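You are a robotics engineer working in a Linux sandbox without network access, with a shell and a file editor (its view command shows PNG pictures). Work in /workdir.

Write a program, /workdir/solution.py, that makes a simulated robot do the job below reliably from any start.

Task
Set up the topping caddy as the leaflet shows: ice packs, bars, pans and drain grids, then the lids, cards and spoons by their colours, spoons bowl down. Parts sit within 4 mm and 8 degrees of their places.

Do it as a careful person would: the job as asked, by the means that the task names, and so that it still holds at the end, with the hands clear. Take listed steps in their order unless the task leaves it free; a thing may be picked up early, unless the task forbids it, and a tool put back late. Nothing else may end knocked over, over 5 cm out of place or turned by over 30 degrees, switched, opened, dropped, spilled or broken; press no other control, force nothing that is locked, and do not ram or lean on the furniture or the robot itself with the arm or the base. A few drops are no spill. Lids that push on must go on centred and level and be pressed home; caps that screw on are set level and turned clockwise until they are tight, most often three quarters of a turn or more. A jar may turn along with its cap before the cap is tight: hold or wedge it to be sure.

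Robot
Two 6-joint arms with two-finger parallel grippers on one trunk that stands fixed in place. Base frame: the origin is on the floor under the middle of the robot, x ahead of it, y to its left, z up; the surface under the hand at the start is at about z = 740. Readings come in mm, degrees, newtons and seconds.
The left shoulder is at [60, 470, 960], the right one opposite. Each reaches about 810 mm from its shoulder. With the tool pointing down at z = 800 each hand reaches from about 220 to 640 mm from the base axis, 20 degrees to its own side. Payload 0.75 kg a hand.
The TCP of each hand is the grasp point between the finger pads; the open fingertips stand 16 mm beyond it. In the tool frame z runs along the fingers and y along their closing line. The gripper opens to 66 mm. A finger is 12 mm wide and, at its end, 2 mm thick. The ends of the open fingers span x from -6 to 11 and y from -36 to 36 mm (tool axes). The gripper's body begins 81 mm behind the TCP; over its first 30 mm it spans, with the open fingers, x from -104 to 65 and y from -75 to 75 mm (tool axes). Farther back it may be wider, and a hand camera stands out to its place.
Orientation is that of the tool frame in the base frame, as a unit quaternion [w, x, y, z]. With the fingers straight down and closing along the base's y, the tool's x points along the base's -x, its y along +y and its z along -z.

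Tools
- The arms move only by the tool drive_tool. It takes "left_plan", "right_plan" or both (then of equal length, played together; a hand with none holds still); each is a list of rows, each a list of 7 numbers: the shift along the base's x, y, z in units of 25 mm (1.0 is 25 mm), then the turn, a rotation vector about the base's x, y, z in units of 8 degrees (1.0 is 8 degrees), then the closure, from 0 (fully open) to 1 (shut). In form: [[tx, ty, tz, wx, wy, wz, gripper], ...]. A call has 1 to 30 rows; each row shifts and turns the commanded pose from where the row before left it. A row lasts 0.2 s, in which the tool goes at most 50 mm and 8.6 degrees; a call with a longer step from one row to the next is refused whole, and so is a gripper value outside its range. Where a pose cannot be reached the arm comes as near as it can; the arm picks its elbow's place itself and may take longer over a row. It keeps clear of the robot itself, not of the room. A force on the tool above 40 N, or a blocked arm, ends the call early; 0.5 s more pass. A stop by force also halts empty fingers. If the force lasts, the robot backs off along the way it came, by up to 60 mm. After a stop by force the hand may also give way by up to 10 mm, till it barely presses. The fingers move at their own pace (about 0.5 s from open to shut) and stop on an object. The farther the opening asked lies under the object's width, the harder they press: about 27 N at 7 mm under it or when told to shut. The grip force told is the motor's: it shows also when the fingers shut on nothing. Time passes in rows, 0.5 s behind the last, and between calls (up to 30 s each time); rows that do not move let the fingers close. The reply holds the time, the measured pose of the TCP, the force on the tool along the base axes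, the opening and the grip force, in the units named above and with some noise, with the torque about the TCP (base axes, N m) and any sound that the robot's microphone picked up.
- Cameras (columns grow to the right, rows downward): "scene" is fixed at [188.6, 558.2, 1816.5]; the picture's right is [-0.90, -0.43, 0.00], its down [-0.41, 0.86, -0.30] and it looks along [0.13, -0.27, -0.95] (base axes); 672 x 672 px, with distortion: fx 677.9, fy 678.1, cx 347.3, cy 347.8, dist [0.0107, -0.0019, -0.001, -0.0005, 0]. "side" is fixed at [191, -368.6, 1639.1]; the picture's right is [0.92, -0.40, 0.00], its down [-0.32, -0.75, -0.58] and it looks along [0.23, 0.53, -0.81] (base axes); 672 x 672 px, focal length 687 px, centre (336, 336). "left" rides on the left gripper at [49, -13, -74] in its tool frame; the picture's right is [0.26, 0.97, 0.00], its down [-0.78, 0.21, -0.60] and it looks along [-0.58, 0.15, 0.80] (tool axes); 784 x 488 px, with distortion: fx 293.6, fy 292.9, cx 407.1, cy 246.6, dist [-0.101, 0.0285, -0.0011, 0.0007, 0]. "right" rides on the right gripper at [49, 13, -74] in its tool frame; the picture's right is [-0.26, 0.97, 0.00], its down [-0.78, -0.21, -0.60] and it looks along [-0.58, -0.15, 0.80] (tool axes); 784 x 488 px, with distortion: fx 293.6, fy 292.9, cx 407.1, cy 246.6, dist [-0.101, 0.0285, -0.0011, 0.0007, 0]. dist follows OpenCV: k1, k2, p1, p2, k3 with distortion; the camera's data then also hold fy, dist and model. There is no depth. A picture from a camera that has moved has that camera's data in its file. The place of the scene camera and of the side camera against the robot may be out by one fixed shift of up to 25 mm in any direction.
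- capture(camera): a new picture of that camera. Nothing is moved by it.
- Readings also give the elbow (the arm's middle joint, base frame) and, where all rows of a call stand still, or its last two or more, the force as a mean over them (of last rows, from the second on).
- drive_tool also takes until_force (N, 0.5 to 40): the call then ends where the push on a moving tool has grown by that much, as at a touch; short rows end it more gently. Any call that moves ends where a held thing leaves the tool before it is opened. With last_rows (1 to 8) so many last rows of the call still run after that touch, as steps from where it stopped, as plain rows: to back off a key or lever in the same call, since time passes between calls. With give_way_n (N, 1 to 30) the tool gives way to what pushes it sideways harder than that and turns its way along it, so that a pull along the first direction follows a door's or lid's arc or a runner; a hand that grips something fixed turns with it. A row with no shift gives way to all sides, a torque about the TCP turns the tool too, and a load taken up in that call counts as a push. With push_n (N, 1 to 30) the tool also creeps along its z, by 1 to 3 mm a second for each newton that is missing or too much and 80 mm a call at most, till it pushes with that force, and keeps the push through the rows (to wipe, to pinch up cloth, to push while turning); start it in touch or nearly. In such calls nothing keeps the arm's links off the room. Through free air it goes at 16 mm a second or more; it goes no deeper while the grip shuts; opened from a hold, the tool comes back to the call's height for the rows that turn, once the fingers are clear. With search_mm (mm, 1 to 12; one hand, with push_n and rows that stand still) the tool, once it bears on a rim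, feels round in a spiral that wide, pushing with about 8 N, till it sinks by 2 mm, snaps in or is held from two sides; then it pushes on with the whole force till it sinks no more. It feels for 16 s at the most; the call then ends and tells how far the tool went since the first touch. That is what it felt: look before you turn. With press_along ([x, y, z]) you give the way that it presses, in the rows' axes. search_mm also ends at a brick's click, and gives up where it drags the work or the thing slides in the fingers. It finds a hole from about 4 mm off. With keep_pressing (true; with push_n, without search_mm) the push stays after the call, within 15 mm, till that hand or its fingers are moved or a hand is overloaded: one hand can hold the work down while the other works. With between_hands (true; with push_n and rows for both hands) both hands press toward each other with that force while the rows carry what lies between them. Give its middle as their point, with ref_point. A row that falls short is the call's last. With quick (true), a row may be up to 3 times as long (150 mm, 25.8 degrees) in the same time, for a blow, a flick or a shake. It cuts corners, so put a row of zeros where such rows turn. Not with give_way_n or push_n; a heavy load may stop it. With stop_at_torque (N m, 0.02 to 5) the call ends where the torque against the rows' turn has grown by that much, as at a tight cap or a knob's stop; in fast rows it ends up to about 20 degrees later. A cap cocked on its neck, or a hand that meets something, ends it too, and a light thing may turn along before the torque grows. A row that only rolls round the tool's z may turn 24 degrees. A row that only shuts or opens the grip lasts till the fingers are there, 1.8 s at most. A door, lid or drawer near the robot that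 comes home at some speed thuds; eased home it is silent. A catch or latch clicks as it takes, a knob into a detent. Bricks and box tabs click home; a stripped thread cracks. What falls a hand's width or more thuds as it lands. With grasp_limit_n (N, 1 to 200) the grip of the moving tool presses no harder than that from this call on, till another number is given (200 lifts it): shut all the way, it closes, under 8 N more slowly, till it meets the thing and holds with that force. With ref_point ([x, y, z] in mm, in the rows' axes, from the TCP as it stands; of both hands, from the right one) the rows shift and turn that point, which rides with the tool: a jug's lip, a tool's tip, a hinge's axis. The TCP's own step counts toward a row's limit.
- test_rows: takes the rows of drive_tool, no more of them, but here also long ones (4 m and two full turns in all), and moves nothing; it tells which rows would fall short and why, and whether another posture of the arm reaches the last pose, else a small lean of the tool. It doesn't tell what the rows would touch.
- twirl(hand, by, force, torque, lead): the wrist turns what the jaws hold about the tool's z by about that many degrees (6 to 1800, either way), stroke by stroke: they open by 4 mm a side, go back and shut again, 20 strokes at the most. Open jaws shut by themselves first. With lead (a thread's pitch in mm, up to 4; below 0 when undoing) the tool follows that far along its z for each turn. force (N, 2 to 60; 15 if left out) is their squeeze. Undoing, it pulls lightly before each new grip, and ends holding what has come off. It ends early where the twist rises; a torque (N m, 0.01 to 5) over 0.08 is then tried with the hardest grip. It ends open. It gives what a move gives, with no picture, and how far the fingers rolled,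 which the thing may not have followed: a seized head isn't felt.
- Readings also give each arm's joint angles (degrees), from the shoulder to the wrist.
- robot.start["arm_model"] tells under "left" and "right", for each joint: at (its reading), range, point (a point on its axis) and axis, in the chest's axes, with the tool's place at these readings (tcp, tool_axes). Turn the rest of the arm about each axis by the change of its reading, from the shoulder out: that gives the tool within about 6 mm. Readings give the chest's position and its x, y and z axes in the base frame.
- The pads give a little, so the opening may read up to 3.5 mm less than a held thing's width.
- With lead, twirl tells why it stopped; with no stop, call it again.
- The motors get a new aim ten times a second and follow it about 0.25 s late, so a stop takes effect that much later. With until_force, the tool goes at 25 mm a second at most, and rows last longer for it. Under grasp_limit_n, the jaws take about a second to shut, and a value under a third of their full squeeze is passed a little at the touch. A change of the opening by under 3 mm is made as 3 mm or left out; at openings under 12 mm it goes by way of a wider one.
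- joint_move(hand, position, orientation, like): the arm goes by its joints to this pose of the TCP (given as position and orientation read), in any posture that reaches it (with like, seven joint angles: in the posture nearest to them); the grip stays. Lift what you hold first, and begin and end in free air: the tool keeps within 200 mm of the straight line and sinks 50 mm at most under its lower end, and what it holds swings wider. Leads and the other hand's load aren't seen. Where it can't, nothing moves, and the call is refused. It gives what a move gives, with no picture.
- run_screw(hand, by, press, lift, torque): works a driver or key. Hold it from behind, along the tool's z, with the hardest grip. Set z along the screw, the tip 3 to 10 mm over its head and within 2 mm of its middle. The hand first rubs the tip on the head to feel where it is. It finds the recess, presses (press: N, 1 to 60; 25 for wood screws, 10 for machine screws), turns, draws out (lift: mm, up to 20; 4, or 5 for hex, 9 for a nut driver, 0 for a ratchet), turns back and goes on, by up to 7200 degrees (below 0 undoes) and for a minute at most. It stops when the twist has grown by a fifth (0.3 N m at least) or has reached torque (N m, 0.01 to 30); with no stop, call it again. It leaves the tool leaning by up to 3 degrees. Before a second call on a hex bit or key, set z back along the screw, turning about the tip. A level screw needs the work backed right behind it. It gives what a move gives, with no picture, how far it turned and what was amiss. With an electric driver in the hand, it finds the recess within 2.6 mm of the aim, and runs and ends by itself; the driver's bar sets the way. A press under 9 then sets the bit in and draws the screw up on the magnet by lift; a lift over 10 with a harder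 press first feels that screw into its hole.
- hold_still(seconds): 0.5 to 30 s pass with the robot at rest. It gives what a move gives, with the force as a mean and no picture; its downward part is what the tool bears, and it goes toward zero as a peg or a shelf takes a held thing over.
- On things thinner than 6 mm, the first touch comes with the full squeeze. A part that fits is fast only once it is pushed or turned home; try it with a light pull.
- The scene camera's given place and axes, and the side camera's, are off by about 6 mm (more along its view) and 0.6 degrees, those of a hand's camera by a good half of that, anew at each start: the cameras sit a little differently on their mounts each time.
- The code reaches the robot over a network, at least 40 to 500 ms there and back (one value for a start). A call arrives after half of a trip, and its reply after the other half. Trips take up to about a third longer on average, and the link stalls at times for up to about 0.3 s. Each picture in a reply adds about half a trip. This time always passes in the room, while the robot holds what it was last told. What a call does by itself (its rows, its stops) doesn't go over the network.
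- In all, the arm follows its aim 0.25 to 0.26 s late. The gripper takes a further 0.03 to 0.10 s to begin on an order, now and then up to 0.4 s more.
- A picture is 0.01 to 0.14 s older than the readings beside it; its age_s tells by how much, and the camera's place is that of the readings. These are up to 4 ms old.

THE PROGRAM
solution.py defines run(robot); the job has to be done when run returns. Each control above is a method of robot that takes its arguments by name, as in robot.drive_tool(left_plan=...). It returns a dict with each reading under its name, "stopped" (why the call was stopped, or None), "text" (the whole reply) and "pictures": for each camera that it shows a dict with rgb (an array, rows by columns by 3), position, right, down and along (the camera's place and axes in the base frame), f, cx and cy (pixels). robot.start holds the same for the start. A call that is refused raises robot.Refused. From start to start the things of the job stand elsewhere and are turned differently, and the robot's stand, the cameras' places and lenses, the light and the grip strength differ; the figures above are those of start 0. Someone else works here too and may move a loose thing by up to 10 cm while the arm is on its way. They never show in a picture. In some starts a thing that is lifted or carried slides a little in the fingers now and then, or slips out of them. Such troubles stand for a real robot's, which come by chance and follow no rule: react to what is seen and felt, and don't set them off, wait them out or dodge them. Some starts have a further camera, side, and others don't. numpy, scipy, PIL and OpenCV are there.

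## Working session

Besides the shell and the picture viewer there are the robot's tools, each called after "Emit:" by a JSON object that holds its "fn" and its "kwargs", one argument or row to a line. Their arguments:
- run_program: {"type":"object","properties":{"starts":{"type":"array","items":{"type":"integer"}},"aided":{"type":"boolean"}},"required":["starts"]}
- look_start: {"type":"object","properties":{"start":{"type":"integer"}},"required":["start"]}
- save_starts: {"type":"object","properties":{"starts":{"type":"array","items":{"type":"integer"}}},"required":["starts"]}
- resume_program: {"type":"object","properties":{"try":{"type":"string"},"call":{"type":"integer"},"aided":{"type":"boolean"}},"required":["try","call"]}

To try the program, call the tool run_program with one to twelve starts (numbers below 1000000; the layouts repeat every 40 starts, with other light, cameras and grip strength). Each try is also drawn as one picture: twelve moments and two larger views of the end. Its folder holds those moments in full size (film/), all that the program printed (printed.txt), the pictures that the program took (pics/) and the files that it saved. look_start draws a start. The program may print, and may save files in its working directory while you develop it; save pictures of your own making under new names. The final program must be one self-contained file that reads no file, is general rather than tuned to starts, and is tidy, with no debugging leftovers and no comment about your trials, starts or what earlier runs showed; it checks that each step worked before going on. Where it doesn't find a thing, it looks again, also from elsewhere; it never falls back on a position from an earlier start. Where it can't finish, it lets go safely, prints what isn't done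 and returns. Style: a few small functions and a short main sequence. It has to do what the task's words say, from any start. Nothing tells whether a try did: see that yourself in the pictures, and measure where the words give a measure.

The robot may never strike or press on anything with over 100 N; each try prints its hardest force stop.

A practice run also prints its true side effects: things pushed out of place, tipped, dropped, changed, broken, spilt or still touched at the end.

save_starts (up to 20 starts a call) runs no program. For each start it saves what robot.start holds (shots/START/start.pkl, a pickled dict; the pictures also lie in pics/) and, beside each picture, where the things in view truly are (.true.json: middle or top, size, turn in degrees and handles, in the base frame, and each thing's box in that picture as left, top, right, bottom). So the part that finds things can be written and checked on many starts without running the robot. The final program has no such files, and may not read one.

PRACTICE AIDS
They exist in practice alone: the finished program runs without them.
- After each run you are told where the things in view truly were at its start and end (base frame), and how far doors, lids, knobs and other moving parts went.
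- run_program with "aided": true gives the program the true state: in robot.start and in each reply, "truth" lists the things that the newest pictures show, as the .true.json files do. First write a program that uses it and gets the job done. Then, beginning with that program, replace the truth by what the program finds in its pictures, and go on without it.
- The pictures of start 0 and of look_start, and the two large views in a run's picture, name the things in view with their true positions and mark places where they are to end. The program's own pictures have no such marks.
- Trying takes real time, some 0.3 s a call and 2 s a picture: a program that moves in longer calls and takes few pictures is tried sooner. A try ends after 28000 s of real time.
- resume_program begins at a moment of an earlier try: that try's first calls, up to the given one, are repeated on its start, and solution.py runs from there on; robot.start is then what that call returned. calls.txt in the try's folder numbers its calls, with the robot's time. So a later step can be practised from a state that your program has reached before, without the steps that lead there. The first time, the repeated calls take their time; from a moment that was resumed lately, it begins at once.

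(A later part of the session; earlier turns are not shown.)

```bash
cd /workdir; cat src/d_arm.py src/e_table.py
```

```text
# ---------------------------------------------------------------- the arms

UPPER_ARM, FOREARM, HAND, SHOULDER_BEND = 305.94, 300.0, 200.0, 11.31
LOWEST, HIGHEST = np.array([-100, -60, 22, -150, 14, -172]), np.array([100, 69, 150, 150, 122, 172])
FULL_GAP, SHUT = 66.0, 0.8
DOWN = turned(y=180)


class Trouble(Exception):
    """A step did not go as it should."""


class DeadEnd(Exception):
    """The job cannot be finished."""


def reading_pose(reply, side):
    w, *axis = reply[side + "_orientation"]
    angle = np.degrees(2 * np.arctan2(np.linalg.norm(axis), w))
    return pose(reply[side + "_position"], angle * unit(np.array(axis)))


def strain(joints):
    """How awkward postures are: endless beyond the joints' limits."""
    spare = np.minimum(joints - LOWEST, HIGHEST - joints)
    cost = 3 * np.exp(-spare / (5, 2, 5, 20, 8, 6)).sum(-1) + (joints[..., 5] / 200) ** 2
    return np.where((spare > 0).all(-1), cost, np.inf)


def backed(tool, distance):
    return tool @ pose((0, 0, -distance))


def step_between(start, end):
    """The shift and the turn from one pose to another, in base axes."""
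    return np.r_[end[:3, 3] - start[:3, 3], to_twist(end @ invert(start))[3:]]


def stepped(start, step):
    return pose(start[:3, 3] + step[:3], rotation(step[3:]) @ start[:3, :3])


def limited(step, shift, turn):
    return step / max(1, np.linalg.norm(step[:3]) / shift, np.linalg.norm(step[3:]) / turn)


@dataclass(eq=False)
class Load(Thing):
    """A thing in the fingers, placed in tool axes."""
    thing: Thing = None
    taken: np.ndarray = None    # how it was taken, or where it has slid to
    width: float = 0.0
    catches: int = 0            # how often it has caught on the way into its slot


class Arm:
    """One arm with its gripper and camera. Joints are as read; poses are the true ones."""

    def __init__(self, robot, side):
        self.robot, self.side = robot, side
        model, chest = robot.start["arm_model"][side], np.round(robot.start["chest position"])
        self.shoulder = chest + model["point"][1]
        self.error = np.zeros(6)        # true joint angles less the readings
        self.flange = pose()            # where the fingers truly sit on the wrist
        self.lens = robot.start["pictures"][side]
        self.nominal_mount = invert(pose(chest + model["tcp"], squared_up(model["tool_axes"]))) @ camera_pose(self.lens)
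        self.mount = self.nominal_mount
        self.push = np.zeros(6)         # which way each joint was last driven
        self.opening = FULL_GAP
        self.load = None
        self.read(robot.start)
        self.aim = self.command(self.joints)    # where the robot's command is believed to stand

    def read(self, reply):
        self.joints = self.inverse(reading_pose(reply, self.side))
        self.gap, self.force = reply[self.side + "_finger_gap"], np.array(reply[self.side + "_contact_force"])

    def forward(self, joints):
        heading = rotation((0, 0, joints[0]))
        upper = heading @ rotation((0, joints[1] + SHOULDER_BEND, 0))
        fore = heading @ rotation((0, joints[1] + joints[2], 0))
        tool = fore @ rotation((0, 0, joints[3])) @ rotation((0, joints[4], 0)) @ rotation((0, 0, joints[5]))
        return pose(self.shoulder + UPPER_ARM * upper[:, 2] + FOREARM * fore[:, 2] + HAND * tool[:, 2], tool)

    def inverse(self, places):
        x, y, z = np.moveaxis(places[..., :3, 3] - HAND * places[..., :3, 2] - self.shoulder, -1, 0)
        span = np.sqrt(x * x + y * y + z * z)
        heading, slope = np.arctan2(y, x), np.arctan2(np.hypot(x, y), z)
        upper, fore = (np.arccos(np.clip((a * a + span * span - b * b) / (2 * a * span), -1, 1))
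                       for a, b in ((UPPER_ARM, FOREARM), (FOREARM, UPPER_ARM)))
        side = np.stack([-np.sin(heading), np.cos(heading), 0 * heading], -1)
        along = np.sin(slope + fore)[..., None] * np.cross(side, UP) + np.cos(slope + fore)[..., None] * UP
        rest = np.stack([np.cross(side, along), side, along], -2) @ places[..., :3, :3]
        angles = [heading, slope - upper, upper + fore, np.arctan2(rest[..., 1, 2], rest[..., 0, 2]),
                  np.arccos(np.clip(rest[..., 2, 2], -1, 1)), np.arctan2(rest[..., 2, 1], -rest[..., 2, 0])]
        return np.degrees(np.stack(angles, -1)) + (0, -SHOULDER_BEND, SHOULDER_BEND, 0, 0, 0)

    def tool(self, joints=None):
        return self.forward((self.joints if joints is None else joints) + self.error) @ self.flange

    def joints_for(self, tools):
        return self.inverse(tools @ invert(self.flange)) - self.error

    def nearest_joints(self, tool):
        """Joints for a pose; one that is too far away is drawn in toward the shoulder."""
        inward = unit((self.shoulder - tool[:3, 3]) * (1, 1, 0))
        joints = self.joints_for(np.array([pose(inward * step) @ tool for step in np.arange(0, 120, 0.5)]))
        within = (joints[:, 2] > LOWEST[2] - 1) & (joints[:, 1] < HIGHEST[1] + 0.5)
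        return np.clip(joints[np.argmax(within)], LOWEST - 1, HIGHEST + 1)

    def bearing(self, point):
        return np.degrees(np.arctan2(point[1] - self.shoulder[1], point[0] - self.shoulder[0]))

    def over(self, heading, radius, height, lean=0.0):
        """A pose that points down, placed by its bearing and distance from the shoulder."""
        return pose((*self.shoulder[:2], TABLE + height), (0, 0, heading)) @ pose((radius, 0, 0), (0, 180 - lean, 0))

    def view(self, data):
        fingers = [carry(invert(self.mount), finger)
                   for piece in FINGER_PIECES for finger in both_fingers(piece, self.gap)]
        return View(data, self.tool() @ self.mount, fingers, self.joints)

    def sees(self, tool, points):
        """Which of some points are in the camera's picture beyond the fingertips, with the tool at a pose."""
        x, y, z = carry(invert(tool @ self.mount), points).T
        return (abs(x) < 1.2 * z) & (y > -0.8 * z) & (y < 0.1 * z)

    def look(self):
        data = self.robot.capture(camera=self.side)["pictures"][self.side]
        self.joints = self.inverse(camera_pose(data) @ invert(self.nominal_mount))
        return self.view(data)

    def command(self, joints):
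        """The pose to ask for, so that weight and friction leave the joints at some angles."""
        upper, fore = np.sin(np.radians([joints[1] + SHOULDER_BEND, joints[1] + joints[2]]))
        weight = np.array([0, -0.9 * upper - 0.5 * fore, -0.55 * fore, 0, 0, 0])
        friction = np.array([0.12, 0.5 + 0.47 * upper, 0.37, 0.12, 0.12, 0.12])
        return self.forward(joints + weight + self.push * friction)

    def learn(self):
        """Corrects where the command is believed to stand, by where the arm has come to rest."""
        step = step_between(self.aim, self.command(self.joints))
        step[3:] *= np.linalg.norm(step[3:]) > 0.7
        self.aim = stepped(self.aim, limited(step / 2, 5, 1))

    def row_to(self, aim, opening):
        step = limited(step_between(self.aim, aim), 49, 8.4)
        self.aim, self.opening = stepped(self.aim, step), opening
        return [*map(float, step / (25, 25, 25, 8, 8, 8)), float(1 - opening / FULL_GAP)]

    def drive(self, aims, openings):
        """Sends the command through some poses, one row each."""
        steps = list(zip(aims, openings))
        for first in range(0, len(steps), 30):
            rows = [self.row_to(*step) for step in steps[first:first + 30]]
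            reply = self.robot.drive_tool(**{self.side + "_plan": rows})
            self.read(reply)
            asked = self.aim
            if reply["stopped"] or "out of reach" in reply["text"]:
                self.push *= not reply["stopped"]
                self.aim = self.command(self.joints)
            if self.load and (self.gap < SHUT or "left the tool" in reply["text"]):
                raise Trouble(f"the {self.lose()} slipped out of the {self.side} hand")
            if reply["stopped"] or np.linalg.norm((self.aim - asked)[:3, 3]) > 12:
                raise Trouble(f"the {self.side} arm did not get through: {reply['stopped'] or 'out of reach'}")

    def lose(self):
        """Gives up the load for lost below the hand."""
        thing, middle = self.load.thing, carry(self.tool() @ self.load.place, self.load.shape.bounds.mean(0))
        thing.near, self.load = np.r_[middle[:2], TRAY_FLOOR], None
        return thing

    def grip(self, opening):
        self.drive([self.aim] * 3, [opening] * 3)

    def paced(self, path, speed):
        """Joint angles along a path, some mm apart and closer at both ends."""
        path = np.vstack([self.joints, path])
        tools = [self.forward(joints) for joints in path]
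        steps = np.array([offset(a, b) for a, b in zip(tools, tools[1:])]).reshape(-1, 2, 3)
        run = np.r_[0, np.cumsum((np.linalg.norm(steps, axis=2) / (speed, 7.5)).max(1) + 1e-6)]
        pace = np.r_[0.3, 0.7, np.ones(int(run[-1])), 0.7, 0.3]
        return np.stack([np.interp(np.cumsum(pace) / pace.sum() * run[-1], run, column) for column in path.T], 1)

    def play(self, rows, first=None, then=None):
        """Moves through joint angles, one row each, with the fingers set first or afterwards."""
        aims, last = [self.aim] * (2 if first else 0), self.joints
        for joints in rows:
            moved = abs(joints - last) > 0.1
            self.push, last = np.where(moved, np.sign(joints - last), self.push), np.where(moved, joints, last)
            aims.append(self.command(joints))
        self.drive(aims + aims[-1:] * 3, [first or self.opening] * (len(aims) + 1) + [then or first or self.opening] * 2)

    def follow(self, path, speed=35, **fingers):
        """Moves along joint angles through free air. Held up near their end, it backs off."""
        rows = self.paced(path, speed)
        self.play(rows, **fingers)
        if np.linalg.norm(offset(self.tool(), self.tool(path[-1]))[:3]) > 18:
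            self.play(rows[:-6:-1])
            self.aim = self.command(self.joints)
            raise Trouble(f"the {self.side} arm is held up")
        self.learn()

    def line_to(self, tool, start=None):
        """Joints along the straight way to a pose."""
        start = self.tool() if start is None else start
        way = offset(start, tool)
        shares = np.linspace(0, 1, 2 + int(np.linalg.norm(way[:3]) / 8))[1:]
        return np.array([self.nearest_joints(start @ from_twist(share * way)) for share in shares])

    def slide(self, tool, speed=18, **fingers):
        self.follow(self.line_to(tool), speed, **fingers)

    def creep(self, tool, speed=7):
        """Moves slowly and straight, where the hand may touch something."""
        self.play(self.paced(self.line_to(tool), speed))

    def miss(self, tool, point):
        """The way from a point that rides on the tool to where a pose puts it."""
        return carry(tool, point) - carry(self.tool(), point)

    def go_on(self, tool, step, point, gain=0.4, wiggle=0.0):
        """Steps on from about a pose, making up for part of the miss at a point.

        The wrist may wiggle the fingers in circles of some mm on the way: it has the least friction.
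        """
        before, onward = self.command(self.joints), self.nearest_joints(pose(step) @ tool) - self.joints
        self.push = np.where(abs(onward) > 0.35, np.sign(onward), self.push)
        wrist = backed(stepped(self.aim, step_between(before, self.command(self.joints))), HAND)
        step, aims = step + gain * self.miss(tool, point), []
        for share in np.linspace(0, 1, 29 if wiggle else 2 + int(np.linalg.norm(step) / 5))[1:]:
            sway = np.degrees(wiggle / HAND) * np.sin(np.pi * share ** 1.4) ** 0.6 * np.exp(22j * share)
            sunk = pose(step * share ** (0.55 if wiggle else 1))
            aims.append(backed(sunk @ wrist @ turned(sway.real, sway.imag), -HAND))
        self.drive(aims + aims[-1:] * 2, [self.opening] * (len(aims) + 2))

    def push_on(self, tool, step, point, slack, wiggle=0.0):
        """Steps on, and again while only friction holds it back; gives how far short it stays."""
        self.go_on(tool, step, point, wiggle=wiggle)
        tool, way = pose(step) @ tool, unit(step)
        for firm in (6, 5):
            if self.miss(tool, point) @ way > slack and self.force @ -way < firm:
                self.go_on(tool, 0.01 * way, point, 0.7)
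        return self.miss(tool, point) @ way

    def settle(self, tool, point, way, **fingers):
        """Runs up to a pose. Each joint comes in as it will go on, so its friction stays the same."""
        goal = self.nearest_joints(tool)
        onward = goal - self.nearest_joints(pose(-12 * way) @ tool)
        onward = np.copysign(np.maximum(abs(onward), (0.5, 0.9, 0.9, 0, 0, 0)), onward)
        run_up = (backed(self.tool(goal - onward), HAND) - backed(self.tool(goal), HAND))[:3, 3]
        far, near, nearer = (pose(share * run_up) @ tool for share in (1.4, 0.7, 0.3))
        rows = self.paced(self.line_to(far), 18)
        self.play(np.vstack([rows, np.linspace(rows[-1], self.nearest_joints(near), 4)]), **fingers)
        self.go_on(near, -0.4 * run_up, point, 0.85)
        self.go_on(nearer, -0.3 * run_up, point, 0.5)


# ---------------------------------------------------------------- calibration

LIKELY_ERRORS = np.array([1.5, 0.6, 0.6, 4, 2, 4, 0.8, 0.8, 0.8, 0.3, 0.3, 0.3])


def find_mount(arm):
    """Finds where the hand's camera sits from how it sees the fingers."""
    view = View(arm.look().data, arm.nominal_mount)
    found = fit(Thing(fingers_shape(arm.gap)), [view], pose(), (3, 3, 3, 0.4, 0.4, 0.4), frame=view.place)
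    if found.support > 0.55:
        arm.mount = invert(found.place) @ arm.nominal_mount
    return found.support > 0.55


class Sighting:
    """Where a camera saw a thing that stands level at a known height."""

    def __init__(self, arm, view, thing, height, found):
        self.arm, self.joints, self.thing, self.height = arm, view.joints, thing, height
        self.in_tool = arm.mount @ invert(view.place) @ found.place
        spread = 3 * np.linalg.inv(found.certainty + 1e-3 * np.eye(6)) + np.diag([0.2, 0.2, 0.3, 0.05, 0.05, 0.04]) ** 2
        self.weight = np.linalg.cholesky(np.linalg.inv(spread)).T

    def misfit(self):
        return self.weight @ offset(self.arm.tool(self.joints) @ self.in_tool, self.thing.place)


def solve_errors(arms, sightings):
    """Sets the arms' joint errors and the things' places so that all sightings agree."""
    heights = {sighting.thing: sighting.height for sighting in sightings}

    def misfit(values):
        for arm, own in zip(arms, values[:24].reshape(2, 12) * LIKELY_ERRORS):
            arm.error, arm.flange = own[:6], from_twist(own[6:])
        for (thing, height), (x, y, yaw) in zip(heights.items(), values[24:].reshape(-1, 3)):
            thing.place = pose((x, y, height), (0, 0, yaw))
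        return np.concatenate([values[:24], *(sighting.misfit() for sighting in sightings)])

    values = np.concatenate([*(np.r_[arm.error, to_twist(arm.flange)] / LIKELY_ERRORS for arm in arms),
                             *([*thing.place[:2, 3], yaw_of(thing.place)] for thing in heights)])
    for caution in (0, 0.2, 0.4, 0.4):
        now = misfit(values)
        gains = np.stack([misfit(values + 0.01 * step) - now for step in np.eye(len(values))], 1) / 0.01
        trust = 1 / np.sqrt(1 + (caution * now) ** 2)
        values -= np.linalg.lstsq(gains * trust[:, None], now * trust, rcond=None)[0]
    misfit(values)


# ---------------------------------------------------------------- what stands on the table

MAP_CORNER, MAP_SIZE = np.array([0, -800]), (1700, 1000)
STAND_FRONT, STAND_TOP = 195, 835    # the robot's own stand
PAD = pose((2.6, 0, 11))    # the middle of the pads, in tool axes


def outline_points(vertices, step):
    """Points along all the lines between some vertices."""
    lines = [line(a, b, step)[:, :3] for a, b in itertools.combinations(vertices, 2)]
    return np.vstack([vertices, *lines])


FINGER_POINTS = np.vstack([outline_points(FINGER_PIECES[0], 12), *FINGER_PIECES[1:]])
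BODY_POINTS = np.array([(x, y, -81) for x in np.linspace(-104, 65, 9) for y in np.linspace(-75, 75, 9)
                        if abs(x) < 45 or abs(y) < 40]
                       + [(x, y, z) for x in (35, 65) for y in (-30, 0, 30) for z in (-66, -111)]
                       + [(-104, y, -150) for y in (-40, 0, 40)]
                       + [(x, y, -HAND) for x in (-30, 30) for y in (-30, 30)])


def hand_points(gap, load=None):
    """Points on a gripper and on what it holds, in tool axes."""
    points = [*both_fingers(FINGER_POINTS, gap), BODY_POINTS]
    if load:
        points.append(carry(load.place, outline_points(corners(load.shape.bounds), 15)))
    return np.vstack(points)


def heights_at(relief, points):
    cells = np.clip(np.rint(points[..., :2] - MAP_CORNER), 0, (MAP_SIZE[1] - 1, MAP_SIZE[0] - 1)).astype(int)
    return relief[cells[..., 1], cells[..., 0]]


def clearance(relief, tools, points):
    """How far above the relief points stay that ride on a tool, or on each of many."""
    points = points @ np.swapaxes(tools[..., :3, :3], -1, -2) + tools[..., None, :3, 3]
    return (points[..., 2] - heights_at(relief, points)).min(-1)


def levelled(place, height):
    return pose((*place[:2, 3], height), (0, 0, yaw_of(place)))


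def overlap(a, b):
    """The share of the smaller thing's footprint that lies on the other's."""
    def footprint(thing):
        return cv2.convexHull(carry(thing.place, corners(thing.shape.bounds))[:, :2].astype(np.float32))
    a, b = footprint(a), footprint(b)
    return cv2.intersectConvexConvex(a, b)[0] / min(cv2.contourArea(a), cv2.contourArea(b))


class Table:
    """The things whose places are known."""

    def __init__(self):
        self.caddy = Thing(CADDY)
        self.things = [self.caddy]
        self.drawn = False    # whether the caddy has been drawn nearer

    def placed(self, *but):
        return [thing for thing in self.things if thing.place is not None and thing not in but]

    def of_kind(self, shape, colour=None):
        return [thing for thing in self.things if thing.shape is shape and thing.colour == colour]

    def contents(self):
        """What is in the caddy, or on it."""
        def is_inside(thing):
            middle = carry(invert(self.caddy.place) @ thing.place, thing.shape.bounds.mean(0))
            return (abs(middle - CADDY.bounds.mean(0))[:2] < (122, 101)).all()
        return [thing for thing in self.placed(self.caddy) if is_inside(thing)]

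    def move_caddy(self, place):
        """Takes a new pose for the caddy and all that is in it."""
        change = place @ invert(self.caddy.place)
        for thing in self.contents():
            thing.place = change @ thing.place
        self.caddy.place = place

    def extent(self):
        """The part of the table that the trays and the caddy span: rows x and y."""
        points = np.vstack([carry(thing.place, corners(thing.shape.bounds))
                            for thing in self.placed() if thing.shape in (TRAY, CADDY)])
        return np.array([points.min(0), points.max(0)]).T[:2]

    def relief(self, margin=0, *but):
        """The height of the highest thing within a margin of each square mm."""
        relief = np.full(MAP_SIZE, TABLE, np.float32)
        blocks = [carry(thing.place, corners(block)) for thing in self.placed(*but) for block in thing.shape.blocks]
        for block in sorted(blocks, key=lambda block: block[:, 2].max()):
            hull = cv2.convexHull(np.rint(16 * (block[:, :2] - MAP_CORNER)).astype(np.int32))
            cv2.fillConvexPoly(relief, hull, float(block[:, 2].max()), shift=4)
        if self.of_kind(TRAY):    # the leaflet leans back behind the trays
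            beyond = MAP_CORNER[0] + np.arange(MAP_SIZE[1]) - self.extent()[0, 1] - 25
            np.maximum(relief, TABLE + 2.5 * beyond.astype(np.float32), out=relief)
        else:
            np.maximum(relief, TABLE + 90, out=relief)
        relief[:, :STAND_FRONT - MAP_CORNER[0]] = STAND_TOP
        return cv2.dilate(relief, np.ones((2 * margin + 1,) * 2, np.uint8)) if margin else relief


def route(table, arm, goal):
    """Joints that lead up, across and down to a posture, clear of all that is known."""
    relief, points = np.maximum(table.relief(15), TABLE + 40), hand_points(max(arm.gap, arm.opening), arm.load)
    start, end = arm.tool(), arm.tool(goal)
    for level in min(start[2, 3], end[2, 3]) + np.arange(0, 300, 15):
        up, down = (arm.line_to(raised(tool, max(level - tool[2, 3], 0)), tool) for tool in (start, end))
        across = np.linspace(up[-1], down[-1], 3 + int(abs(up[-1] - down[-1]).max() / 3))
        if min(clearance(relief, arm.tool(joints), points) for joints in across) > 20:
            break
    return np.vstack([up, across, down[::-1], goal])


def travel(table, arm, goal, **options):
    arm.follow(route(table, arm, goal), **options)


def park(table, arm):
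    goal = arm.joints_for(arm.over(np.sign(arm.shoulder[1]) * 10, 280, 240))
    if abs(goal - arm.joints).max() > 8:
        travel(table, arm, goal)


ATTITUDES = np.array([turned(roll, -lean) @ turned(z=spin) @ DOWN for lean in range(-30, 61, 10)
                      for roll in range(-45, 46, 15) for spin in range(-180, 180, 20)])


def viewpoints(table, arm, target, distance, like):
    """Postures that look at a point, each from another side, and their costs.

    The cheapest come first: those at about a distance, with the tool turned like a given pose.
    """
    sight = arm.mount[:3, :3] @ unit(np.array([0, -0.35, 1]))
    extra = np.repeat([0, 30, 60, 100, 150, 220], len(ATTITUDES))
    tools = np.tile(turned(z=arm.bearing(target)) @ ATTITUDES, (6, 1, 1))
    aimed = arm.mount[:3, 3] + (distance + extra)[:, None] * sight
    tools[:, :3, 3] = target - np.einsum("nij,nj->ni", tools[:, :3, :3], aimed)
    joints = arm.joints_for(tools)
    turn = np.degrees(np.arccos(np.clip((tools[:, :3, :3] * like[:3, :3]).sum((1, 2)) / 2 - 0.5, -1, 1)))
    costs = strain(joints) + extra / 40 + turn / 40
    order = np.argsort(costs)[:min(np.isfinite(costs).sum(), 1500)]
    order = order[clearance(table.relief(15), tools[order], hand_points(FULL_GAP, arm.load)[::2]) > 22]
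    if not len(order):
        raise Trouble(f"the {arm.side} hand cannot look at {target.round()}")
    sides = np.rint((tools[order, :3, :3] @ sight)[:, :2] / 0.25)
    order = order[np.sort(np.unique(sides, axis=0, return_index=True)[1])]
    return joints[order], costs[order]


def look_from(table, arm, joints):
    travel(table, arm, joints, first=None if arm.load else FULL_GAP)
    return arm.look()


def look_toward(table, arm, target, distance, lean, roll, spin):
    """Takes a picture of a point, with the tool turned about as asked."""
    like = turned(z=arm.bearing(target)) @ turned(roll, -lean) @ turned(z=spin) @ DOWN
    return look_from(table, arm, viewpoints(table, arm, target, distance, like)[0][0])
```

```bash
cd /workdir; cat src/f_plan.py
```

```text
# ---------------------------------------------------------------- grasps and places

@dataclass(eq=False)
class Grasp:
    held: np.ndarray            # the tool in the thing's axes once the jaws have squared it up
    width: float
    cost: float = 0.0
    tools: np.ndarray = None    # the tool, more or less askew, as the fingers shut
    skews: np.ndarray = None    # what each of these costs

    @property
    def opening(self):
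        return min(self.width + 11, FULL_GAP)


def grasps(pinches, width, shifts=(0,), most_lean=40, rolls=(0,), twists=(0,), cost=0):
    """Ways to pinch a thing. A pinch has z along the fingers and y along their closing line.

    Shifts go toward the camera's side, so that it sees the thing's end; the first is the best.
    """
    skews = list(itertools.product(rolls, twists))
    turns = np.array([turned(z=twist) @ turned(x=roll) for roll, twist in skews])
    found, costs = [], (np.array(skews) ** 2).sum(1) / 50
    for pinch, flip, shift, lean in itertools.product(pinches, (0, 180), shifts, range(-most_lean, most_lean + 1, 5)):
        middle, tip = pinch @ turned(z=flip) @ pose((shift, 0, 0)), turned(y=lean) @ invert(PAD)
        price = cost + (lean / 25) ** 2 + abs(shift - shifts[0]) / 15
        found.append(Grasp(middle @ tip, width, price, middle @ turns @ tip, costs))
    return found


def across_x(*point, swing=0):
    return pose(point, (0, 0, 90)) @ DOWN @ turned(y=swing)


def across_y(*point, swing=0):
    return pose(point) @ DOWN @ turned(y=swing)


SOME, BOTH = (0, -6, 6, -12, 12), (-1, 1)
SPOON_END = pose((0, 46, 5), (90, 0, 0))
GRASPS = {    # those with a cost are for things that have fallen over
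    ICE: grasps([across_x(0, 0, 12)], 50, (6, -12, 22, -30, 34), 45, SOME, (0, -10, 10, -20, 20))
    + grasps([pose((s * 15, 0, 10), (0, s * 90, 0)) @ across_x(0, 0, 0) for s in BOTH], 20, cost=3),
    BAR: grasps([across_x(0, 0, 8.5)], 12, (18, 5, 30, 42, 54), 40, SOME),
    PAN: grasps([across_y(0, s * 56.15, 47.3) for s in BOTH], 2.7, (0,), 45, SOME)
    + grasps([across_x(s * 33.65, 0, 47.3) for s in BOTH], 2.7, (0, -25, 25), 55, cost=2)
    + grasps([across_x(0, 0, 14, swing=180)], 59, cost=3),
    GRID: grasps([across_y(0, 0, 19)], 5, (0,), 50, SOME, (0, -10, 10))
    + grasps([across_x(0, 0, 4.5, swing=swing) for swing in (0, 180)], 49, (0, -25, 25), cost=3),
    LID: grasps([across_x(0, 0, 21)], 12, (11, 0, -11), 50, SOME)
    + grasps([across_y(0, 0, 21)], 40, most_lean=50, cost=3)
    + grasps([across_x(0, 0, 1.5, swing=180)], 62, (0, -25, 25), 15, cost=3),
    CARD: grasps([across_y(0, 0, 30)], 3, (0, -15, 15), 55, (*SOME, -18, 18))
    + grasps([across_x(0, 0, 14, swing=s * 90) @ pose((0, 0, -2.8)) for s in BOTH], 50, most_lean=0, cost=3),
    SPOON: grasps([across_x(0, -5, 6.5), across_x(0, -5, 3, swing=180)], 12, (0, -15, 15), 35, SOME)
    + grasps([SPOON_END], 5, most_lean=65, cost=0.2) + grasps([SPOON_END @ turned(z=90)], 12, most_lean=65)}
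CADDY_GRASPS = grasps([across_x(lane, 79, 65) for lane in LANES.values()], 35, most_lean=0, rolls=SOME)


@dataclass(eq=False)
class Goal:
    """Where a thing is let go of. It gets there down a way of some depth."""
    place: np.ndarray
    depth: float = 5.0
    way: np.ndarray = field(default_factory=UP.copy)
    cost: float = 0.0


HOVER = 22    # how far above the way in a load is looked at
CARD_LEANS = {(0, 0): 0, (6, 0): 0, (12, 0): 8, (17, 0): 10, (0, 4): 2, (6, 4): 2}    # and how far up it then stays


def spoon_seat(foot, lean):
    """A spoon in its sheath, with its foot some way out from the middle and leaning outward."""
    return pose((0, 74.1 + foot, 12), (-lean, 0, 0)) @ pose((0, 0, 62.5), (90, 0, 0)) @ pose((0, 0, -4.5))


@dataclass(eq=False)
class Slot:
    """A place in the caddy, and the thing that has been chosen for it."""
    shape: Shape
    lane: float
    seat: np.ndarray
    depth: float
    colour: str = None
    pan: "Slot" = None      # the slot of the pan that it goes in or on
    thing: Thing = None
    checked: bool = False   # whether it has been looked at since it was filled

    def place(self, table):
        return table.caddy.place @ pose((self.lane, 0, 0)) @ self.seat

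    def error(self, table):
        """How far the middle of the thing is from its place, and how it is turned."""
        middle, place = pose(self.shape.bounds.mean(0)), self.place(table)
        return min((offset(place @ middle, self.thing.place @ turned(z=turn) @ middle) for turn in self.shape.turns),
                   key=lambda error: abs(error[5]))

    def goals(self, table):
        """The ways in. A lid or a grid follows its pan, and a card may go in leaning."""
        place = self.place(table)
        if self.pan:
            place = place @ from_twist(self.pan.error(table) * (1, 1, 0, 0, 0, 1) * (1 if self.shape is LID else 0.6))
        if self.shape is SPOON:
            return [Goal(place @ invert(self.seat) @ spoon_seat(1.2, 3), self.depth)]
        if self.shape is not CARD:
            return [Goal(place @ turned(z=turn), self.depth) for turn in self.shape.turns]
        leans = {(a * x, b * y): high for (x, y), high in CARD_LEANS.items() for a in BOTH for b in BOTH}
        places = [(place @ turned(z=turn) @ pose((0, 0, 8 + high / 2), (x, y, 0)) @ pose((0, 0, high / 2 - 8)), x, y, high)
                  for turn in self.shape.turns for (x, y), high in leans.items()]
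        return [Goal(place, self.depth - high, place[:3, 2] if x else UP, abs(x) / 4 + abs(y)) for place, x, y, high in places]


def all_slots():
    """The places that the leaflet shows, in the order of its steps."""
    pans = [Slot(PAN, lane, pose((0, 0, 34)), 36) for lane in LANES.values()]
    return [*(Slot(ICE, lane, pose((0, 0, 12)), 58, "blue") for lane in (-50, 50)),
            *(Slot(BAR, lane, pose((0, 0, 58)), 12) for lane in (-38, 38)),
            *pans,
            *(Slot(GRID, pan.lane, pose((0, 0, 37)), 36, None, pan) for pan in pans),
            *(Slot(LID, pan.lane, pose((0, 0, 76)), 8, colour, pan) for colour, pan in zip(LANES, pans)),
            *(Slot(CARD, lane, pose((0, -96.1, 12)), 14, colour) for colour, lane in LANES.items()),
            *(Slot(SPOON, lane, spoon_seat(-2.2, 6.5), 58, colour) for colour, lane in LANES.items())]


def resting_places(table, thing):
    """Poses where a thing would lie level and firm, clear of all that stands higher."""
    relief, half = table.relief(0, thing), thing.shape.bounds[1, :2]
    highest, firm = cv2.dilate(relief, np.ones((9, 9), np.uint8)), cv2.erode(relief, np.ones((4, 4), np.uint8))
    floor, area = level_grid(np.c_[-half, half + 1], 0, 3).reshape(-1, 3), table.extent()
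    angles = np.radians(np.arange(0, 360, 45))
    sides, places = (floor[:, :2] / half) @ [np.cos(angles), np.sin(angles)] > 0.45, []
    for yaw, middles in itertools.product(range(0, 180, 15), level_grid(area - ((0, 60), (0, 0)), 0, 10)):
        points = middles[:, None] + carry(turned(z=yaw), floor)
        top = heights_at(highest, points).max(1)
        rests = ((heights_at(firm, points) > top[:, None] - 1.2) @ sides).all(1) & (points[..., 0] > area[0, 0]).all(1)
        places += [pose((x, y, z), (0, 0, yaw + turn)) for (x, y, _), z in zip(middles[rests], top[rests])
                   for turn in (0, 180) if z < TABLE + 90]
    return np.array(places).reshape(-1, 4, 4)


# ---------------------------------------------------------------- planning

@dataclass(eq=False)
class Offer:
    """An arm with a grasp, what it costs so far, and where it is to be used."""
    cost: float
    arm: Arm = None
    grasp: Grasp = None
    tool: np.ndarray = None     # the tool in the thing's axes as the fingers shut
    goal: Goal = None
    step: str = "seat"          # what is done at the goal
    taker: "Offer" = None


def cheapest(offers):
    return min(offers, key=lambda offer: offer.cost, default=Offer(np.inf))


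def possible(offers):
    return sorted((offer for offer in offers if np.isfinite(offer.cost)), key=lambda offer: offer.cost)


def tool_costs(relief, arm, tools, opening, lift):
    """What tool poses cost an arm that must also rise by lift and back away from them."""
    costs = strain(arm.joints_for(np.array([tools, raised(tools, lift), backed(tools, 55)]))).max(0)
    reached = np.isfinite(costs)
    if reached.any():
        room = clearance(relief, tools[reached], hand_points(opening))
        costs[reached] += np.where(room < -1.5, np.inf, 2.5 * np.exp(-np.maximum(room, -2) / 2.5))
    return costs


def ways_to_take(table, arms, thing):
    """The grasps that reach a thing. After setbacks, others than the best get their turn."""
    relief, offers = table.relief(0, thing), []
    for arm, grasp in itertools.product(arms, GRASPS.get(thing.shape, CADDY_GRASPS)):
        costs = tool_costs(relief, arm, thing.place @ grasp.tools, grasp.opening, 20) + grasp.skews
        whim = RANDOM.uniform(0, thing.setbacks)
        offers.append(Offer(costs.min() + grasp.cost + whim, arm, grasp, grasp.tools[costs.argmin()]))
    return possible(offers)


def grips(arms, shape):
    """All the ways to hold a kind of thing."""
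    return possible(Offer(grasp.cost, arm, grasp, grasp.held) for arm in arms for grasp in GRASPS[shape])


def ways_to_seat(table, slot, offers):
    goals, relief, seated = slot.goals(table), table.relief(0, slot.thing), []
    places, prices = np.array([goal.place for goal in goals]), [goal.cost for goal in goals]
    rim = carry(table.caddy.place, CADDY.marks[::4, :3])
    for offer in offers:
        tools = places @ offer.grasp.held
        costs = tool_costs(relief, offer.arm, tools, offer.grasp.opening, slot.depth + 10) + prices
        for reached in np.flatnonzero(np.isfinite(costs)):
            costs[reached] += 2.5 * np.exp(-offer.arm.sees(raised(tools[reached], slot.depth + HOVER), rim).mean() / 0.08)
        seated.append(replace(offer, cost=offer.cost + costs.min(), goal=goals[costs.argmin()]))
    return possible(seated)


def relay(table, thing, givers, takers):
    """The best way to put a thing down where a hand that can seat it may take it."""
    if thing.shape in (CARD, SPOON) or not takers:
        return Offer(np.inf)
    places, relief = resting_places(table, thing), table.relief(0, thing)
    near = [np.min([np.linalg.norm(places[:, :2, 3] - offer.arm.shoulder[:2], axis=1) for offer in offers], 0)
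            for offers in (givers, takers)]
    places = places[np.maximum(*near) < 720]
    places = places[RANDOM.permutation(len(places))[:500]]
    if not len(places):
        return Offer(np.inf)
    give, take = (np.array([offer.cost + tool_costs(relief, offer.arm, places @ offer.grasp.held, offer.grasp.opening, 20)
                            for offer in offers[:150]]) for offers in (givers, takers))
    costs = 3 + give.min(0) + take.min(0) + 3 * (places[:, 2, 3] > TRAY_FLOOR + 2)
    best = costs.argmin()
    return replace(givers[give[:, best].argmin()], cost=costs[best], goal=Goal(places[best]), step="put down")


def hands_apart(first, second):
    """How near two grippers come to each other on one thing."""
    a, b = (carry(grasp.held, hand_points(grasp.opening)) for grasp in (first, second))
    return cdist(a, b).min()


@functools.cache
def held_out(arm):
    """Tool poses between the two arms that are easy for one of them, and their costs."""
    turns = np.array([turned(z=yaw) @ turned(y=-lean) @ turned(z=spin) @ DOWN
                      for yaw in range(0, 360, 20) for lean in range(10, 111, 20) for spin in range(0, 360, 20)])
    tools = np.vstack([pose((x, y, TABLE + z)) @ turns for x in (350, 420, 490) for y in (-130, -40, 50) for z in (100, 150, 210)])
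    costs = strain(arm.joints_for(np.array([tools, backed(tools, 70)]))).max(0) + (tools[:, 2, 3] - TABLE) / 100
    return tools[costs < 4], costs[costs < 4]


def meeting(relief, thing, giver, taker):
    """Where one hand can best hold out a thing for the other."""
    tools, costs = held_out(giver.arm)
    places = tools @ invert(giver.grasp.held)
    tools = places @ taker.grasp.held
    costs = costs + strain(taker.arm.joints_for(np.array([tools, backed(tools, 70)]))).max(0)
    order = np.argsort(costs)[:300]
    points = np.vstack([outline_points(corners(thing.shape.bounds), 25),
                        *(carry(offer.grasp.held, hand_points(FULL_GAP))[::2] for offer in (giver, taker))])
    costs = np.where(clearance(relief, places[order], points) > 25, costs[order], np.inf)
    return replace(giver, cost=costs.min(), goal=Goal(places[order[costs.argmin()]]), step="hand over", taker=taker)


def passing(table, thing, givers, takers):
    """The best way to pass a thing from one hand to the other in the air."""
    relief, offers = table.relief(15, thing), []
    pairs = [(giver, taker) for giver in givers[:40] for taker in takers[:150] if giver.arm is not taker.arm]
    for giver, taker in sorted(pairs, key=lambda pair: pair[0].cost + pair[1].cost)[:1500]:
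        cost, apart = 4 + giver.cost + taker.cost, hands_apart(giver.grasp, taker.grasp)
        if len(offers) == 80 or cost + 2.5 > cheapest(offers).cost:
            break
        if apart > 12:
            offers.append(meeting(relief, thing, giver, taker))
            offers[-1].cost += cost + 40 / apart
    return cheapest(offers)


def plan(table, arms, slot, givers):
    """The best next step toward its slot for a thing that a hand holds, or may take."""
    best = cheapest(ways_to_seat(table, slot, givers))
    if best.cost > 6 and givers:
        takers = ways_to_seat(table, slot, grips(arms, slot.shape))
        best = cheapest([best, relay(table, slot.thing, givers, takers), passing(table, slot.thing, givers, takers)])
        if takers and np.isinf(best.cost):    # it may go on from the other hand
            best = passing(table, slot.thing, givers, grips(arms, slot.shape))
    return best
```

```bash
cd /workdir; cat src/g_find.py
```

```text
# ---------------------------------------------------------------- finding things

BETWEEN_TRAYS = ((330, 680), (-100, 400))
CADDY_VIEWS = {    # distance, lean, roll and spin
    "left": [(300, 15, 0, 0), (220, 0, 15, -60), (200, -10, -15, -130), (210, 30, -15, 60), (220, 30, 15, 130)],
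    "right": [(330, 20, 0, 0), (300, 35, 15, 50), (300, 20, -15, -50), (300, 45, 0, -120)]}
TRAYS_FROM_CADDY = {"left": (0, 305, 0), "right": (0, -310, 0)}    # roughly
LANDMARKS = {"left": {LID: 3, PAN: 3}, "right": {ICE: 2, GRID: 3}}
SMALL_PARTS = {"left": {CARD: 3}, "right": {SPOON: 3, BAR: 2}}
SEEN, SURE = 0.57, 0.7    # shares of a thing's edges that the pictures show
GROUNDS = {BAR: (TRAY_FLOOR + 6, TABLE), SPOON: (TRAY_FLOOR + 4,)}


def around(point, reach):
    return np.array(point[:2])[:, None] + (-reach, reach)


def best_fit(fits):
    return max(fits, key=lambda found: found.support, default=Fit(None))


def spot_caddy(table, view, reach=70):
    """Finds the caddy in a view that may be some degrees off."""
    caddy = table.caddy
    area = BETWEEN_TRAYS if caddy.place is None else around(caddy.place[:3, 3], reach)
    return best_fit(fit(caddy, [view], guess @ turned(z=turn), (6, 6, 12, 4, 4, 4))
                    for _, guess in search(caddy, [view], area, TABLE, 3) for turn in (0, 180))


def calibrate(table, arms):
    """Looks at the caddy in many postures, to learn its place and the arms' joint errors."""
    sightings = []
    for arm in arms:
        for way in CADDY_VIEWS[arm.side] * 2:
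            if sum(sighting.arm is arm for sighting in sightings) == len(CADDY_VIEWS[arm.side]):
                break
            middle = np.mean(BETWEEN_TRAYS, 1) if table.caddy.place is None else table.caddy.place[:2, 3]
            view = look_toward(table, arm, np.r_[middle, TABLE + 35], *way)
            found = spot_caddy(table, view)
            if found.support > 0.72:
                sightings.append(Sighting(arm, view, table.caddy, TABLE, found))
                table.caddy.place = found.place
                solve_errors(arms, sightings)
        park(table, arm)
        if sum(sighting.arm is arm for sighting in sightings) < 2:
            raise Trouble(f"the {arm.side} hand does not find the caddy")
    return sightings


def best_views(views, thing, count=3):
    """The views that show the most of a thing, and from nearest by."""
    points = carry(thing.place, corners(thing.shape.bounds))

    def worth(view):
        return (view.shows(view.pixels(points)).mean() + 0.1) / np.linalg.norm(view.place[:3, 3] - points.mean(0))
    return sorted(views, key=worth)[-count:]


def is_free(table, thing):
    """Whether no other part is known to be where a thing is thought to be."""
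    def heights(thing):
        return np.sort(carry(thing.place, corners(thing.shape.bounds))[:, 2])[[0, -1]]

    def shares_room(other):
        top = TABLE + 9 if other.shape is CADDY else heights(other)[1]
        return min(high, top) > max(low, heights(other)[0]) + 2 and overlap(thing, other) > 0.3

    low, high = heights(thing)
    return not any(shares_room(other) for other in table.placed() if other.shape in (*GRASPS, CADDY))


def find(table, things, views, area):
    """Searches an area for like things, and places as many of them as it is sure of."""
    shape, colour, found = things[0].shape, things[0].colour, []
    spread = (3, 4, 6, 8, 4, 3) if shape is BAR else (3, 3, 3, 3, 3, 3)
    for ground in GROUNDS.get(shape, [TRAY_FLOOR]):
        guesses = [Thing(shape, colour, guess) for _, guess in search(things[0], views, area, ground, 30)]
        guesses = [thing for thing in guesses if is_free(table, thing)][:len(things) + (6 if shape is BAR else 3)]
        found += [fit(thing, best_views(views, thing), thing.place, spread, table.placed()) for thing in guesses]
    waiting = list(things)
    for result in sorted(found, key=lambda result: -result.evidence):
        if waiting and result.support > 0.55 and is_free(table, Thing(shape, colour, result.place)):
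            waiting.pop().place = result.place


def find_stock(table, stock, views, area):
    """Adds the parts of some kinds to the table, found or not."""
    added = []
    for shape, count in stock.items():
        colours = {ICE: ["blue"], LID: LANES, CARD: LANES, SPOON: LANES}.get(shape, [None])
        for colour in colours:
            things = [Thing(shape, colour) for _ in range(count // len(colours))]
            table.things += things
            find(table, things, views, area)
            added += things
    return [thing for thing in added if thing.place is not None]


def find_tray(table, views, area):
    tray = Thing(TRAY)
    for _, guess in search(tray, views, area, TABLE, 1):
        tray.place = levelled(fit(tray, views, guess, (3, 3, 1, 0.3, 0.3, 2), table.placed()).place, TABLE)
        table.things.append(tray)


def add_fittings(table):
    """Adds the holders that the cards stand in and the rails that the spoons lie on."""
    trays = table.of_kind(TRAY)
    for thing in table.placed():
        if thing.shape is CARD:
            table.things.append(Thing(HOLDER, place=levelled(thing.place, TRAY_FLOOR)))
    spoons = [thing.place[:3, 3] for thing in table.placed() if thing.shape is SPOON]
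    if spoons and trays:
        places = [tray.place @ turned(z=turn) for tray in trays for turn in (0, 180)]
        place = min(places, key=lambda place: np.linalg.norm(carry(place, (75, 87, 0)) - np.median(spoons, 0)))
        table.things.append(Thing(RAILS, place=place))


def look_over(table, arm, middle, size=1.0):
    """Takes pictures of a part of the table, at most as large as a tray."""
    spots = ((-115, -1), (0, -1), (100, -1), (100, 1), (0, 1), (-115, 1))
    return [look_toward(table, arm, middle + size * np.array([x, 60 * side, 0]), 225, 5, -12 * side, (20 if x else -20) * side)
            for x, side in spots]


def take_stock(table, arms, arm, views, sightings):
    """Finds an arm's tray and parts. The large parts also tell more about the joint errors."""
    area = around(table.caddy.place[:3, 3] + TRAYS_FROM_CADDY[arm.side], 210)
    for thing in find_stock(table, LANDMARKS[arm.side], views, area):
        for view in best_views(views, thing):
            found = fit(thing, [view], thing.place, (3, 3, 3, 1, 1, 1), table.placed(thing))
            if found.support > 0.65:
                sightings.append(Sighting(arm, view, thing, TRAY_FLOOR, found))
    solve_errors(arms, sightings)
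    views = [view.seen_from(arm.tool(view.joints) @ arm.mount) for view in views]
    find_tray(table, views, area)
    find_stock(table, SMALL_PARTS[arm.side], views, area)


def survey(table, arms):
    """Finds the caddy, the trays and all the parts."""
    sightings = calibrate(table, arms)
    for arm in arms:
        views = look_over(table, arm, table.caddy.place[:3, 3] + TRAYS_FROM_CADDY[arm.side])
        park(table, arm)
        take_stock(table, arms, arm, views, sightings)
    add_fittings(table)


# ---------------------------------------------------------------- looking closely

def middle_of(thing):
    return thing.place @ pose(thing.shape.bounds.mean(0))


def doubt(table, thing, views):
    """How unsure of a thing's pose some views would leave us."""
    gains = np.vstack([edge_gains(view, *visible_edges(thing.shape, thing.place, view, table.placed(thing)),
                                  middle_of(thing), thing) for view in views])
    variances = np.diag(np.linalg.inv(gains.T @ gains / 10 + np.diag([0.05] * 6 + [BLOOM ** -2])))
    return variances[:3].sum() + 0.3 * variances[3:6].sum()


def best_viewpoint(table, arm, thing, other_eyes):
    """The posture whose view of a thing adds most to the views from other camera poses."""
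    blank, like = arm.view(arm.lens), other_eyes[-1] @ invert(arm.mount) if other_eyes else arm.tool()

    def price(joints, cost):
        views = [blank.seen_from(eye) for eye in (*other_eyes, arm.tool(joints) @ arm.mount)]
        repeats = sum(np.linalg.norm((eye - views[-1].place)[:3, 3]) < 40 for eye in other_eyes)
        return np.log(doubt(table, thing, views)) + 0.15 * cost + repeats

    options = list(zip(*viewpoints(table, arm, middle_of(thing)[:3, 3], 170, like)))[:40]
    return min(options, key=lambda option: price(*option))[0]


def look_again(table, arm, thing, views):
    return look_from(table, arm, best_viewpoint(table, arm, thing, [view.place for view in views]))


def refit(table, thing, views):
    """Fits a thing about its place, and moves it by much only if the views clearly say so."""
    near, *others = (fit(thing, views, thing.place, spread, table.placed(thing), middle_of(thing)) for spread in
                     ((2, 2, 1.2, 1.5, 1.5, 2.5), (6, 6, 7, 11, 11, 8), (2, 14, 2, 2, 2, 2.5)))
    far = best_fit(others)
    return far if far.support > near.support + 0.08 and (far.support > 0.65 or near.support < SEEN) else near


def measure(table, arm, thing, views):
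    """Places a thing by some views, with more views while in doubt. What is not seen is lost."""
    found = refit(table, thing, views)
    for _ in range(2):
        if found.support < SURE:
            views = [*views, look_again(table, arm, thing, views)]
            found = refit(table, thing, views)
    thing.near, thing.place = middle_of(thing)[:3, 3], found.place if found.support > SEEN else None
    if thing.place is None:
        raise Trouble(f"the {thing} is not where it was")


def sight_caddy(table, arm, view):
    """Corrects the caddy's place to where a view has it; tells whether it is seen there."""
    others = table.placed(table.caddy)
    if arm.load:
        others.append(Thing(arm.load.shape, place=arm.tool() @ arm.load.place))
    found = fit(table.caddy, [view], levelled(table.caddy.place, TABLE), (2.5, 2.5, 1, 0.3, 0.3, 1), others)
    if found.support > 0.5:
        table.move_caddy(found.place)
    return found.support > 0.5


def seek_caddy(table, arm):
    """Looks for the caddy from farther away."""
    for way in CADDY_VIEWS[arm.side]:
        view = look_toward(table, arm, carry(table.caddy.place, (0, 0, 35)), 320, *way[1:])
        found = spot_caddy(table, view, 130)
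        if found.support > 0.5:
            return table.move_caddy(levelled(found.place, TABLE))
    raise Trouble("the caddy is not to be found")


def inspect(table, arm, thing):
    """Measures how a thing sits in the caddy: from where the camera is, and from another side."""
    views = []
    for _ in range(2):
        view, before = look_again(table, arm, thing, views) if views else arm.look(), table.caddy.place
        sight_caddy(table, arm, view)
        views = [old.seen_from(table.caddy.place @ invert(before) @ old.place) for old in views] + [view]
    measure(table, arm, thing, views)
    return views


def nearest_arm(arms, point):
    return min(arms, key=lambda arm: np.linalg.norm(arm.shoulder - point))


def clear_way(table, arms, working):
    for arm in arms:
        if arm is not working:
            park(table, arm)


# ---------------------------------------------------------------- seeking what has fallen or been moved

WORD = level_grid(((-20, 21), (25, 33)), 0, 1)[..., (0, 2, 1)]    # where a card is lettered


def unexplained(table, view, lost):
    """The same picture, less the edges of other things that could be taken for a lost one."""
    rest = view.seen_from(view.place)
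    rest.clear = view.clear.copy()
    for thing in table.placed(lost):
        if lost.colour in (None, thing.colour) and thing.shape is not HOLDER:
            _, pixels, normals = visible_edges(thing.shape, thing.place, view, table.placed(thing, lost))
            along = normals[:, ::-1] * (5, -5)
            cv2.polylines(rest.clear, np.int32(np.stack([pixels - along, pixels + along], 1).round()), False, 0, 3)
    return rest


def gap_below(table, thing, place):
    """How far a thing would be from resting on another; less than zero where it reaches into one."""
    points = carry(place, np.vstack([outline_points(corners(block), 8) for block in thing.shape.blocks]))
    gaps = [points[:, 2].min() - TABLE]
    for other in table.placed(thing):
        local = carry(invert(other.place), points)
        gaps += [np.maximum(low - local, local - high).max(1).min() for low, high in other.shape.blocks]
    return min(gaps)


def likeliest(table, thing, views, places, spread):
    """Fits a lost thing about some places. The best fits come first, and each only once."""
    def merit(found):
        unrest = max(abs(gap_below(table, thing, found.place) - 1) - 4, 0)
        return np.sqrt(found.count) * (found.support - 0.45 - 0.02 * unrest + 0.02 * found.place[2, 2])

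    middle, fits = pose(thing.shape.bounds.mean(0)), []
    for found in sorted((fit(thing, views, place, spread, table.placed(thing), place @ middle) for place in places), key=merit)[::-1]:
        points = carry(found.place, corners(thing.shape.bounds))
        if all(cdist(points, carry(better.place, corners(thing.shape.bounds))).min(1).max() > 3
               or better.place[2, 2] * found.place[2, 2] < 0 and len(thing.shape.rolls) == 1 for better in fits):
            fits.append(found)
    return fits


def right_way_up(shape, place, views):
    """Of the poses with the same outline, the upright one, or the one that fits a card's word."""
    def merit(place):
        if shape is CARD and abs(place[2, 2]) < 0.8:
            return sum(sample(view.rgb, view.pixels(carry(place, WORD))).std((0, 1)).sum() for view in views)
        return place[2, 2]

    middle = pose(shape.bounds.mean(0))
    return max((place @ middle @ turned(y=roll) @ invert(middle) for roll in shape.rolls), key=merit)


def seek_about(table, arm, thing, spot, size):
    """Searches about a spot for a thing that may lie anyhow, and checks from close by what it finds."""
    area = around(spot, 100 + 80 * size)
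    highest = min(heights_at(table.relief(), level_grid(area, 0, 4)).max(), TABLE + 90)
    views = [unexplained(table, view, thing) for view in look_over(table, arm, np.r_[spot[:2], highest - 15], size)]
    places = [place for _, place in search_anyhow(thing, views, area, highest)[:60]]
    fits = likeliest(table, thing, views, places, (4, 4, 4, 7, 7, 5))[:12]
    for _ in range(2):
        fits = likeliest(table, thing, views, [found.place for found in fits], (3, 8, 3, 4, 6, 3))
        if fits[0].support < 0.5 or fits[0].count < 60:
            break
        thing.place, close = fits[0].place, []
        for _ in range(2):
            close.append(unexplained(table, look_again(table, arm, thing, close), thing))
        found = likeliest(table, thing, close, [found.place for found in fits], (3, 5, 3, 4, 6, 3))[0]
        thing.place = None
        if found.support > SEEN and found.count > 60 and abs(gap_below(table, thing, found.place)) < 9:
            return right_way_up(thing.shape, found.place, close)
        views = views + close


def seek(table, arms, thing):
    """Looks for a lost thing: about where it was, and then over both trays and the caddy."""
    spots = [table.caddy.place[:3, 3] + step for step in (*TRAYS_FROM_CADDY.values(), 0)]
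    last = spots[thing.shape in (*LANDMARKS["right"], *SMALL_PARTS["right"])] if thing.near is None else thing.near
    spots.sort(key=lambda spot: np.linalg.norm(spot - last))
    for arm in arms:
        if arm.tool()[2, 3] < TABLE + 190:
            arm.slide(raised(arm.tool(), TABLE + 200 - arm.tool()[2, 3]))
    for spot, size in [(last, 0.4), (last, 1), *((spot, 1) for spot in spots)]:
        arm = nearest_arm(arms, spot)
        clear_way(table, arms, arm)
        thing.place = seek_about(table, arm, thing, spot, size)
        if thing.place is not None:
            return
    raise DeadEnd(f"the {thing} is not to be found")
```

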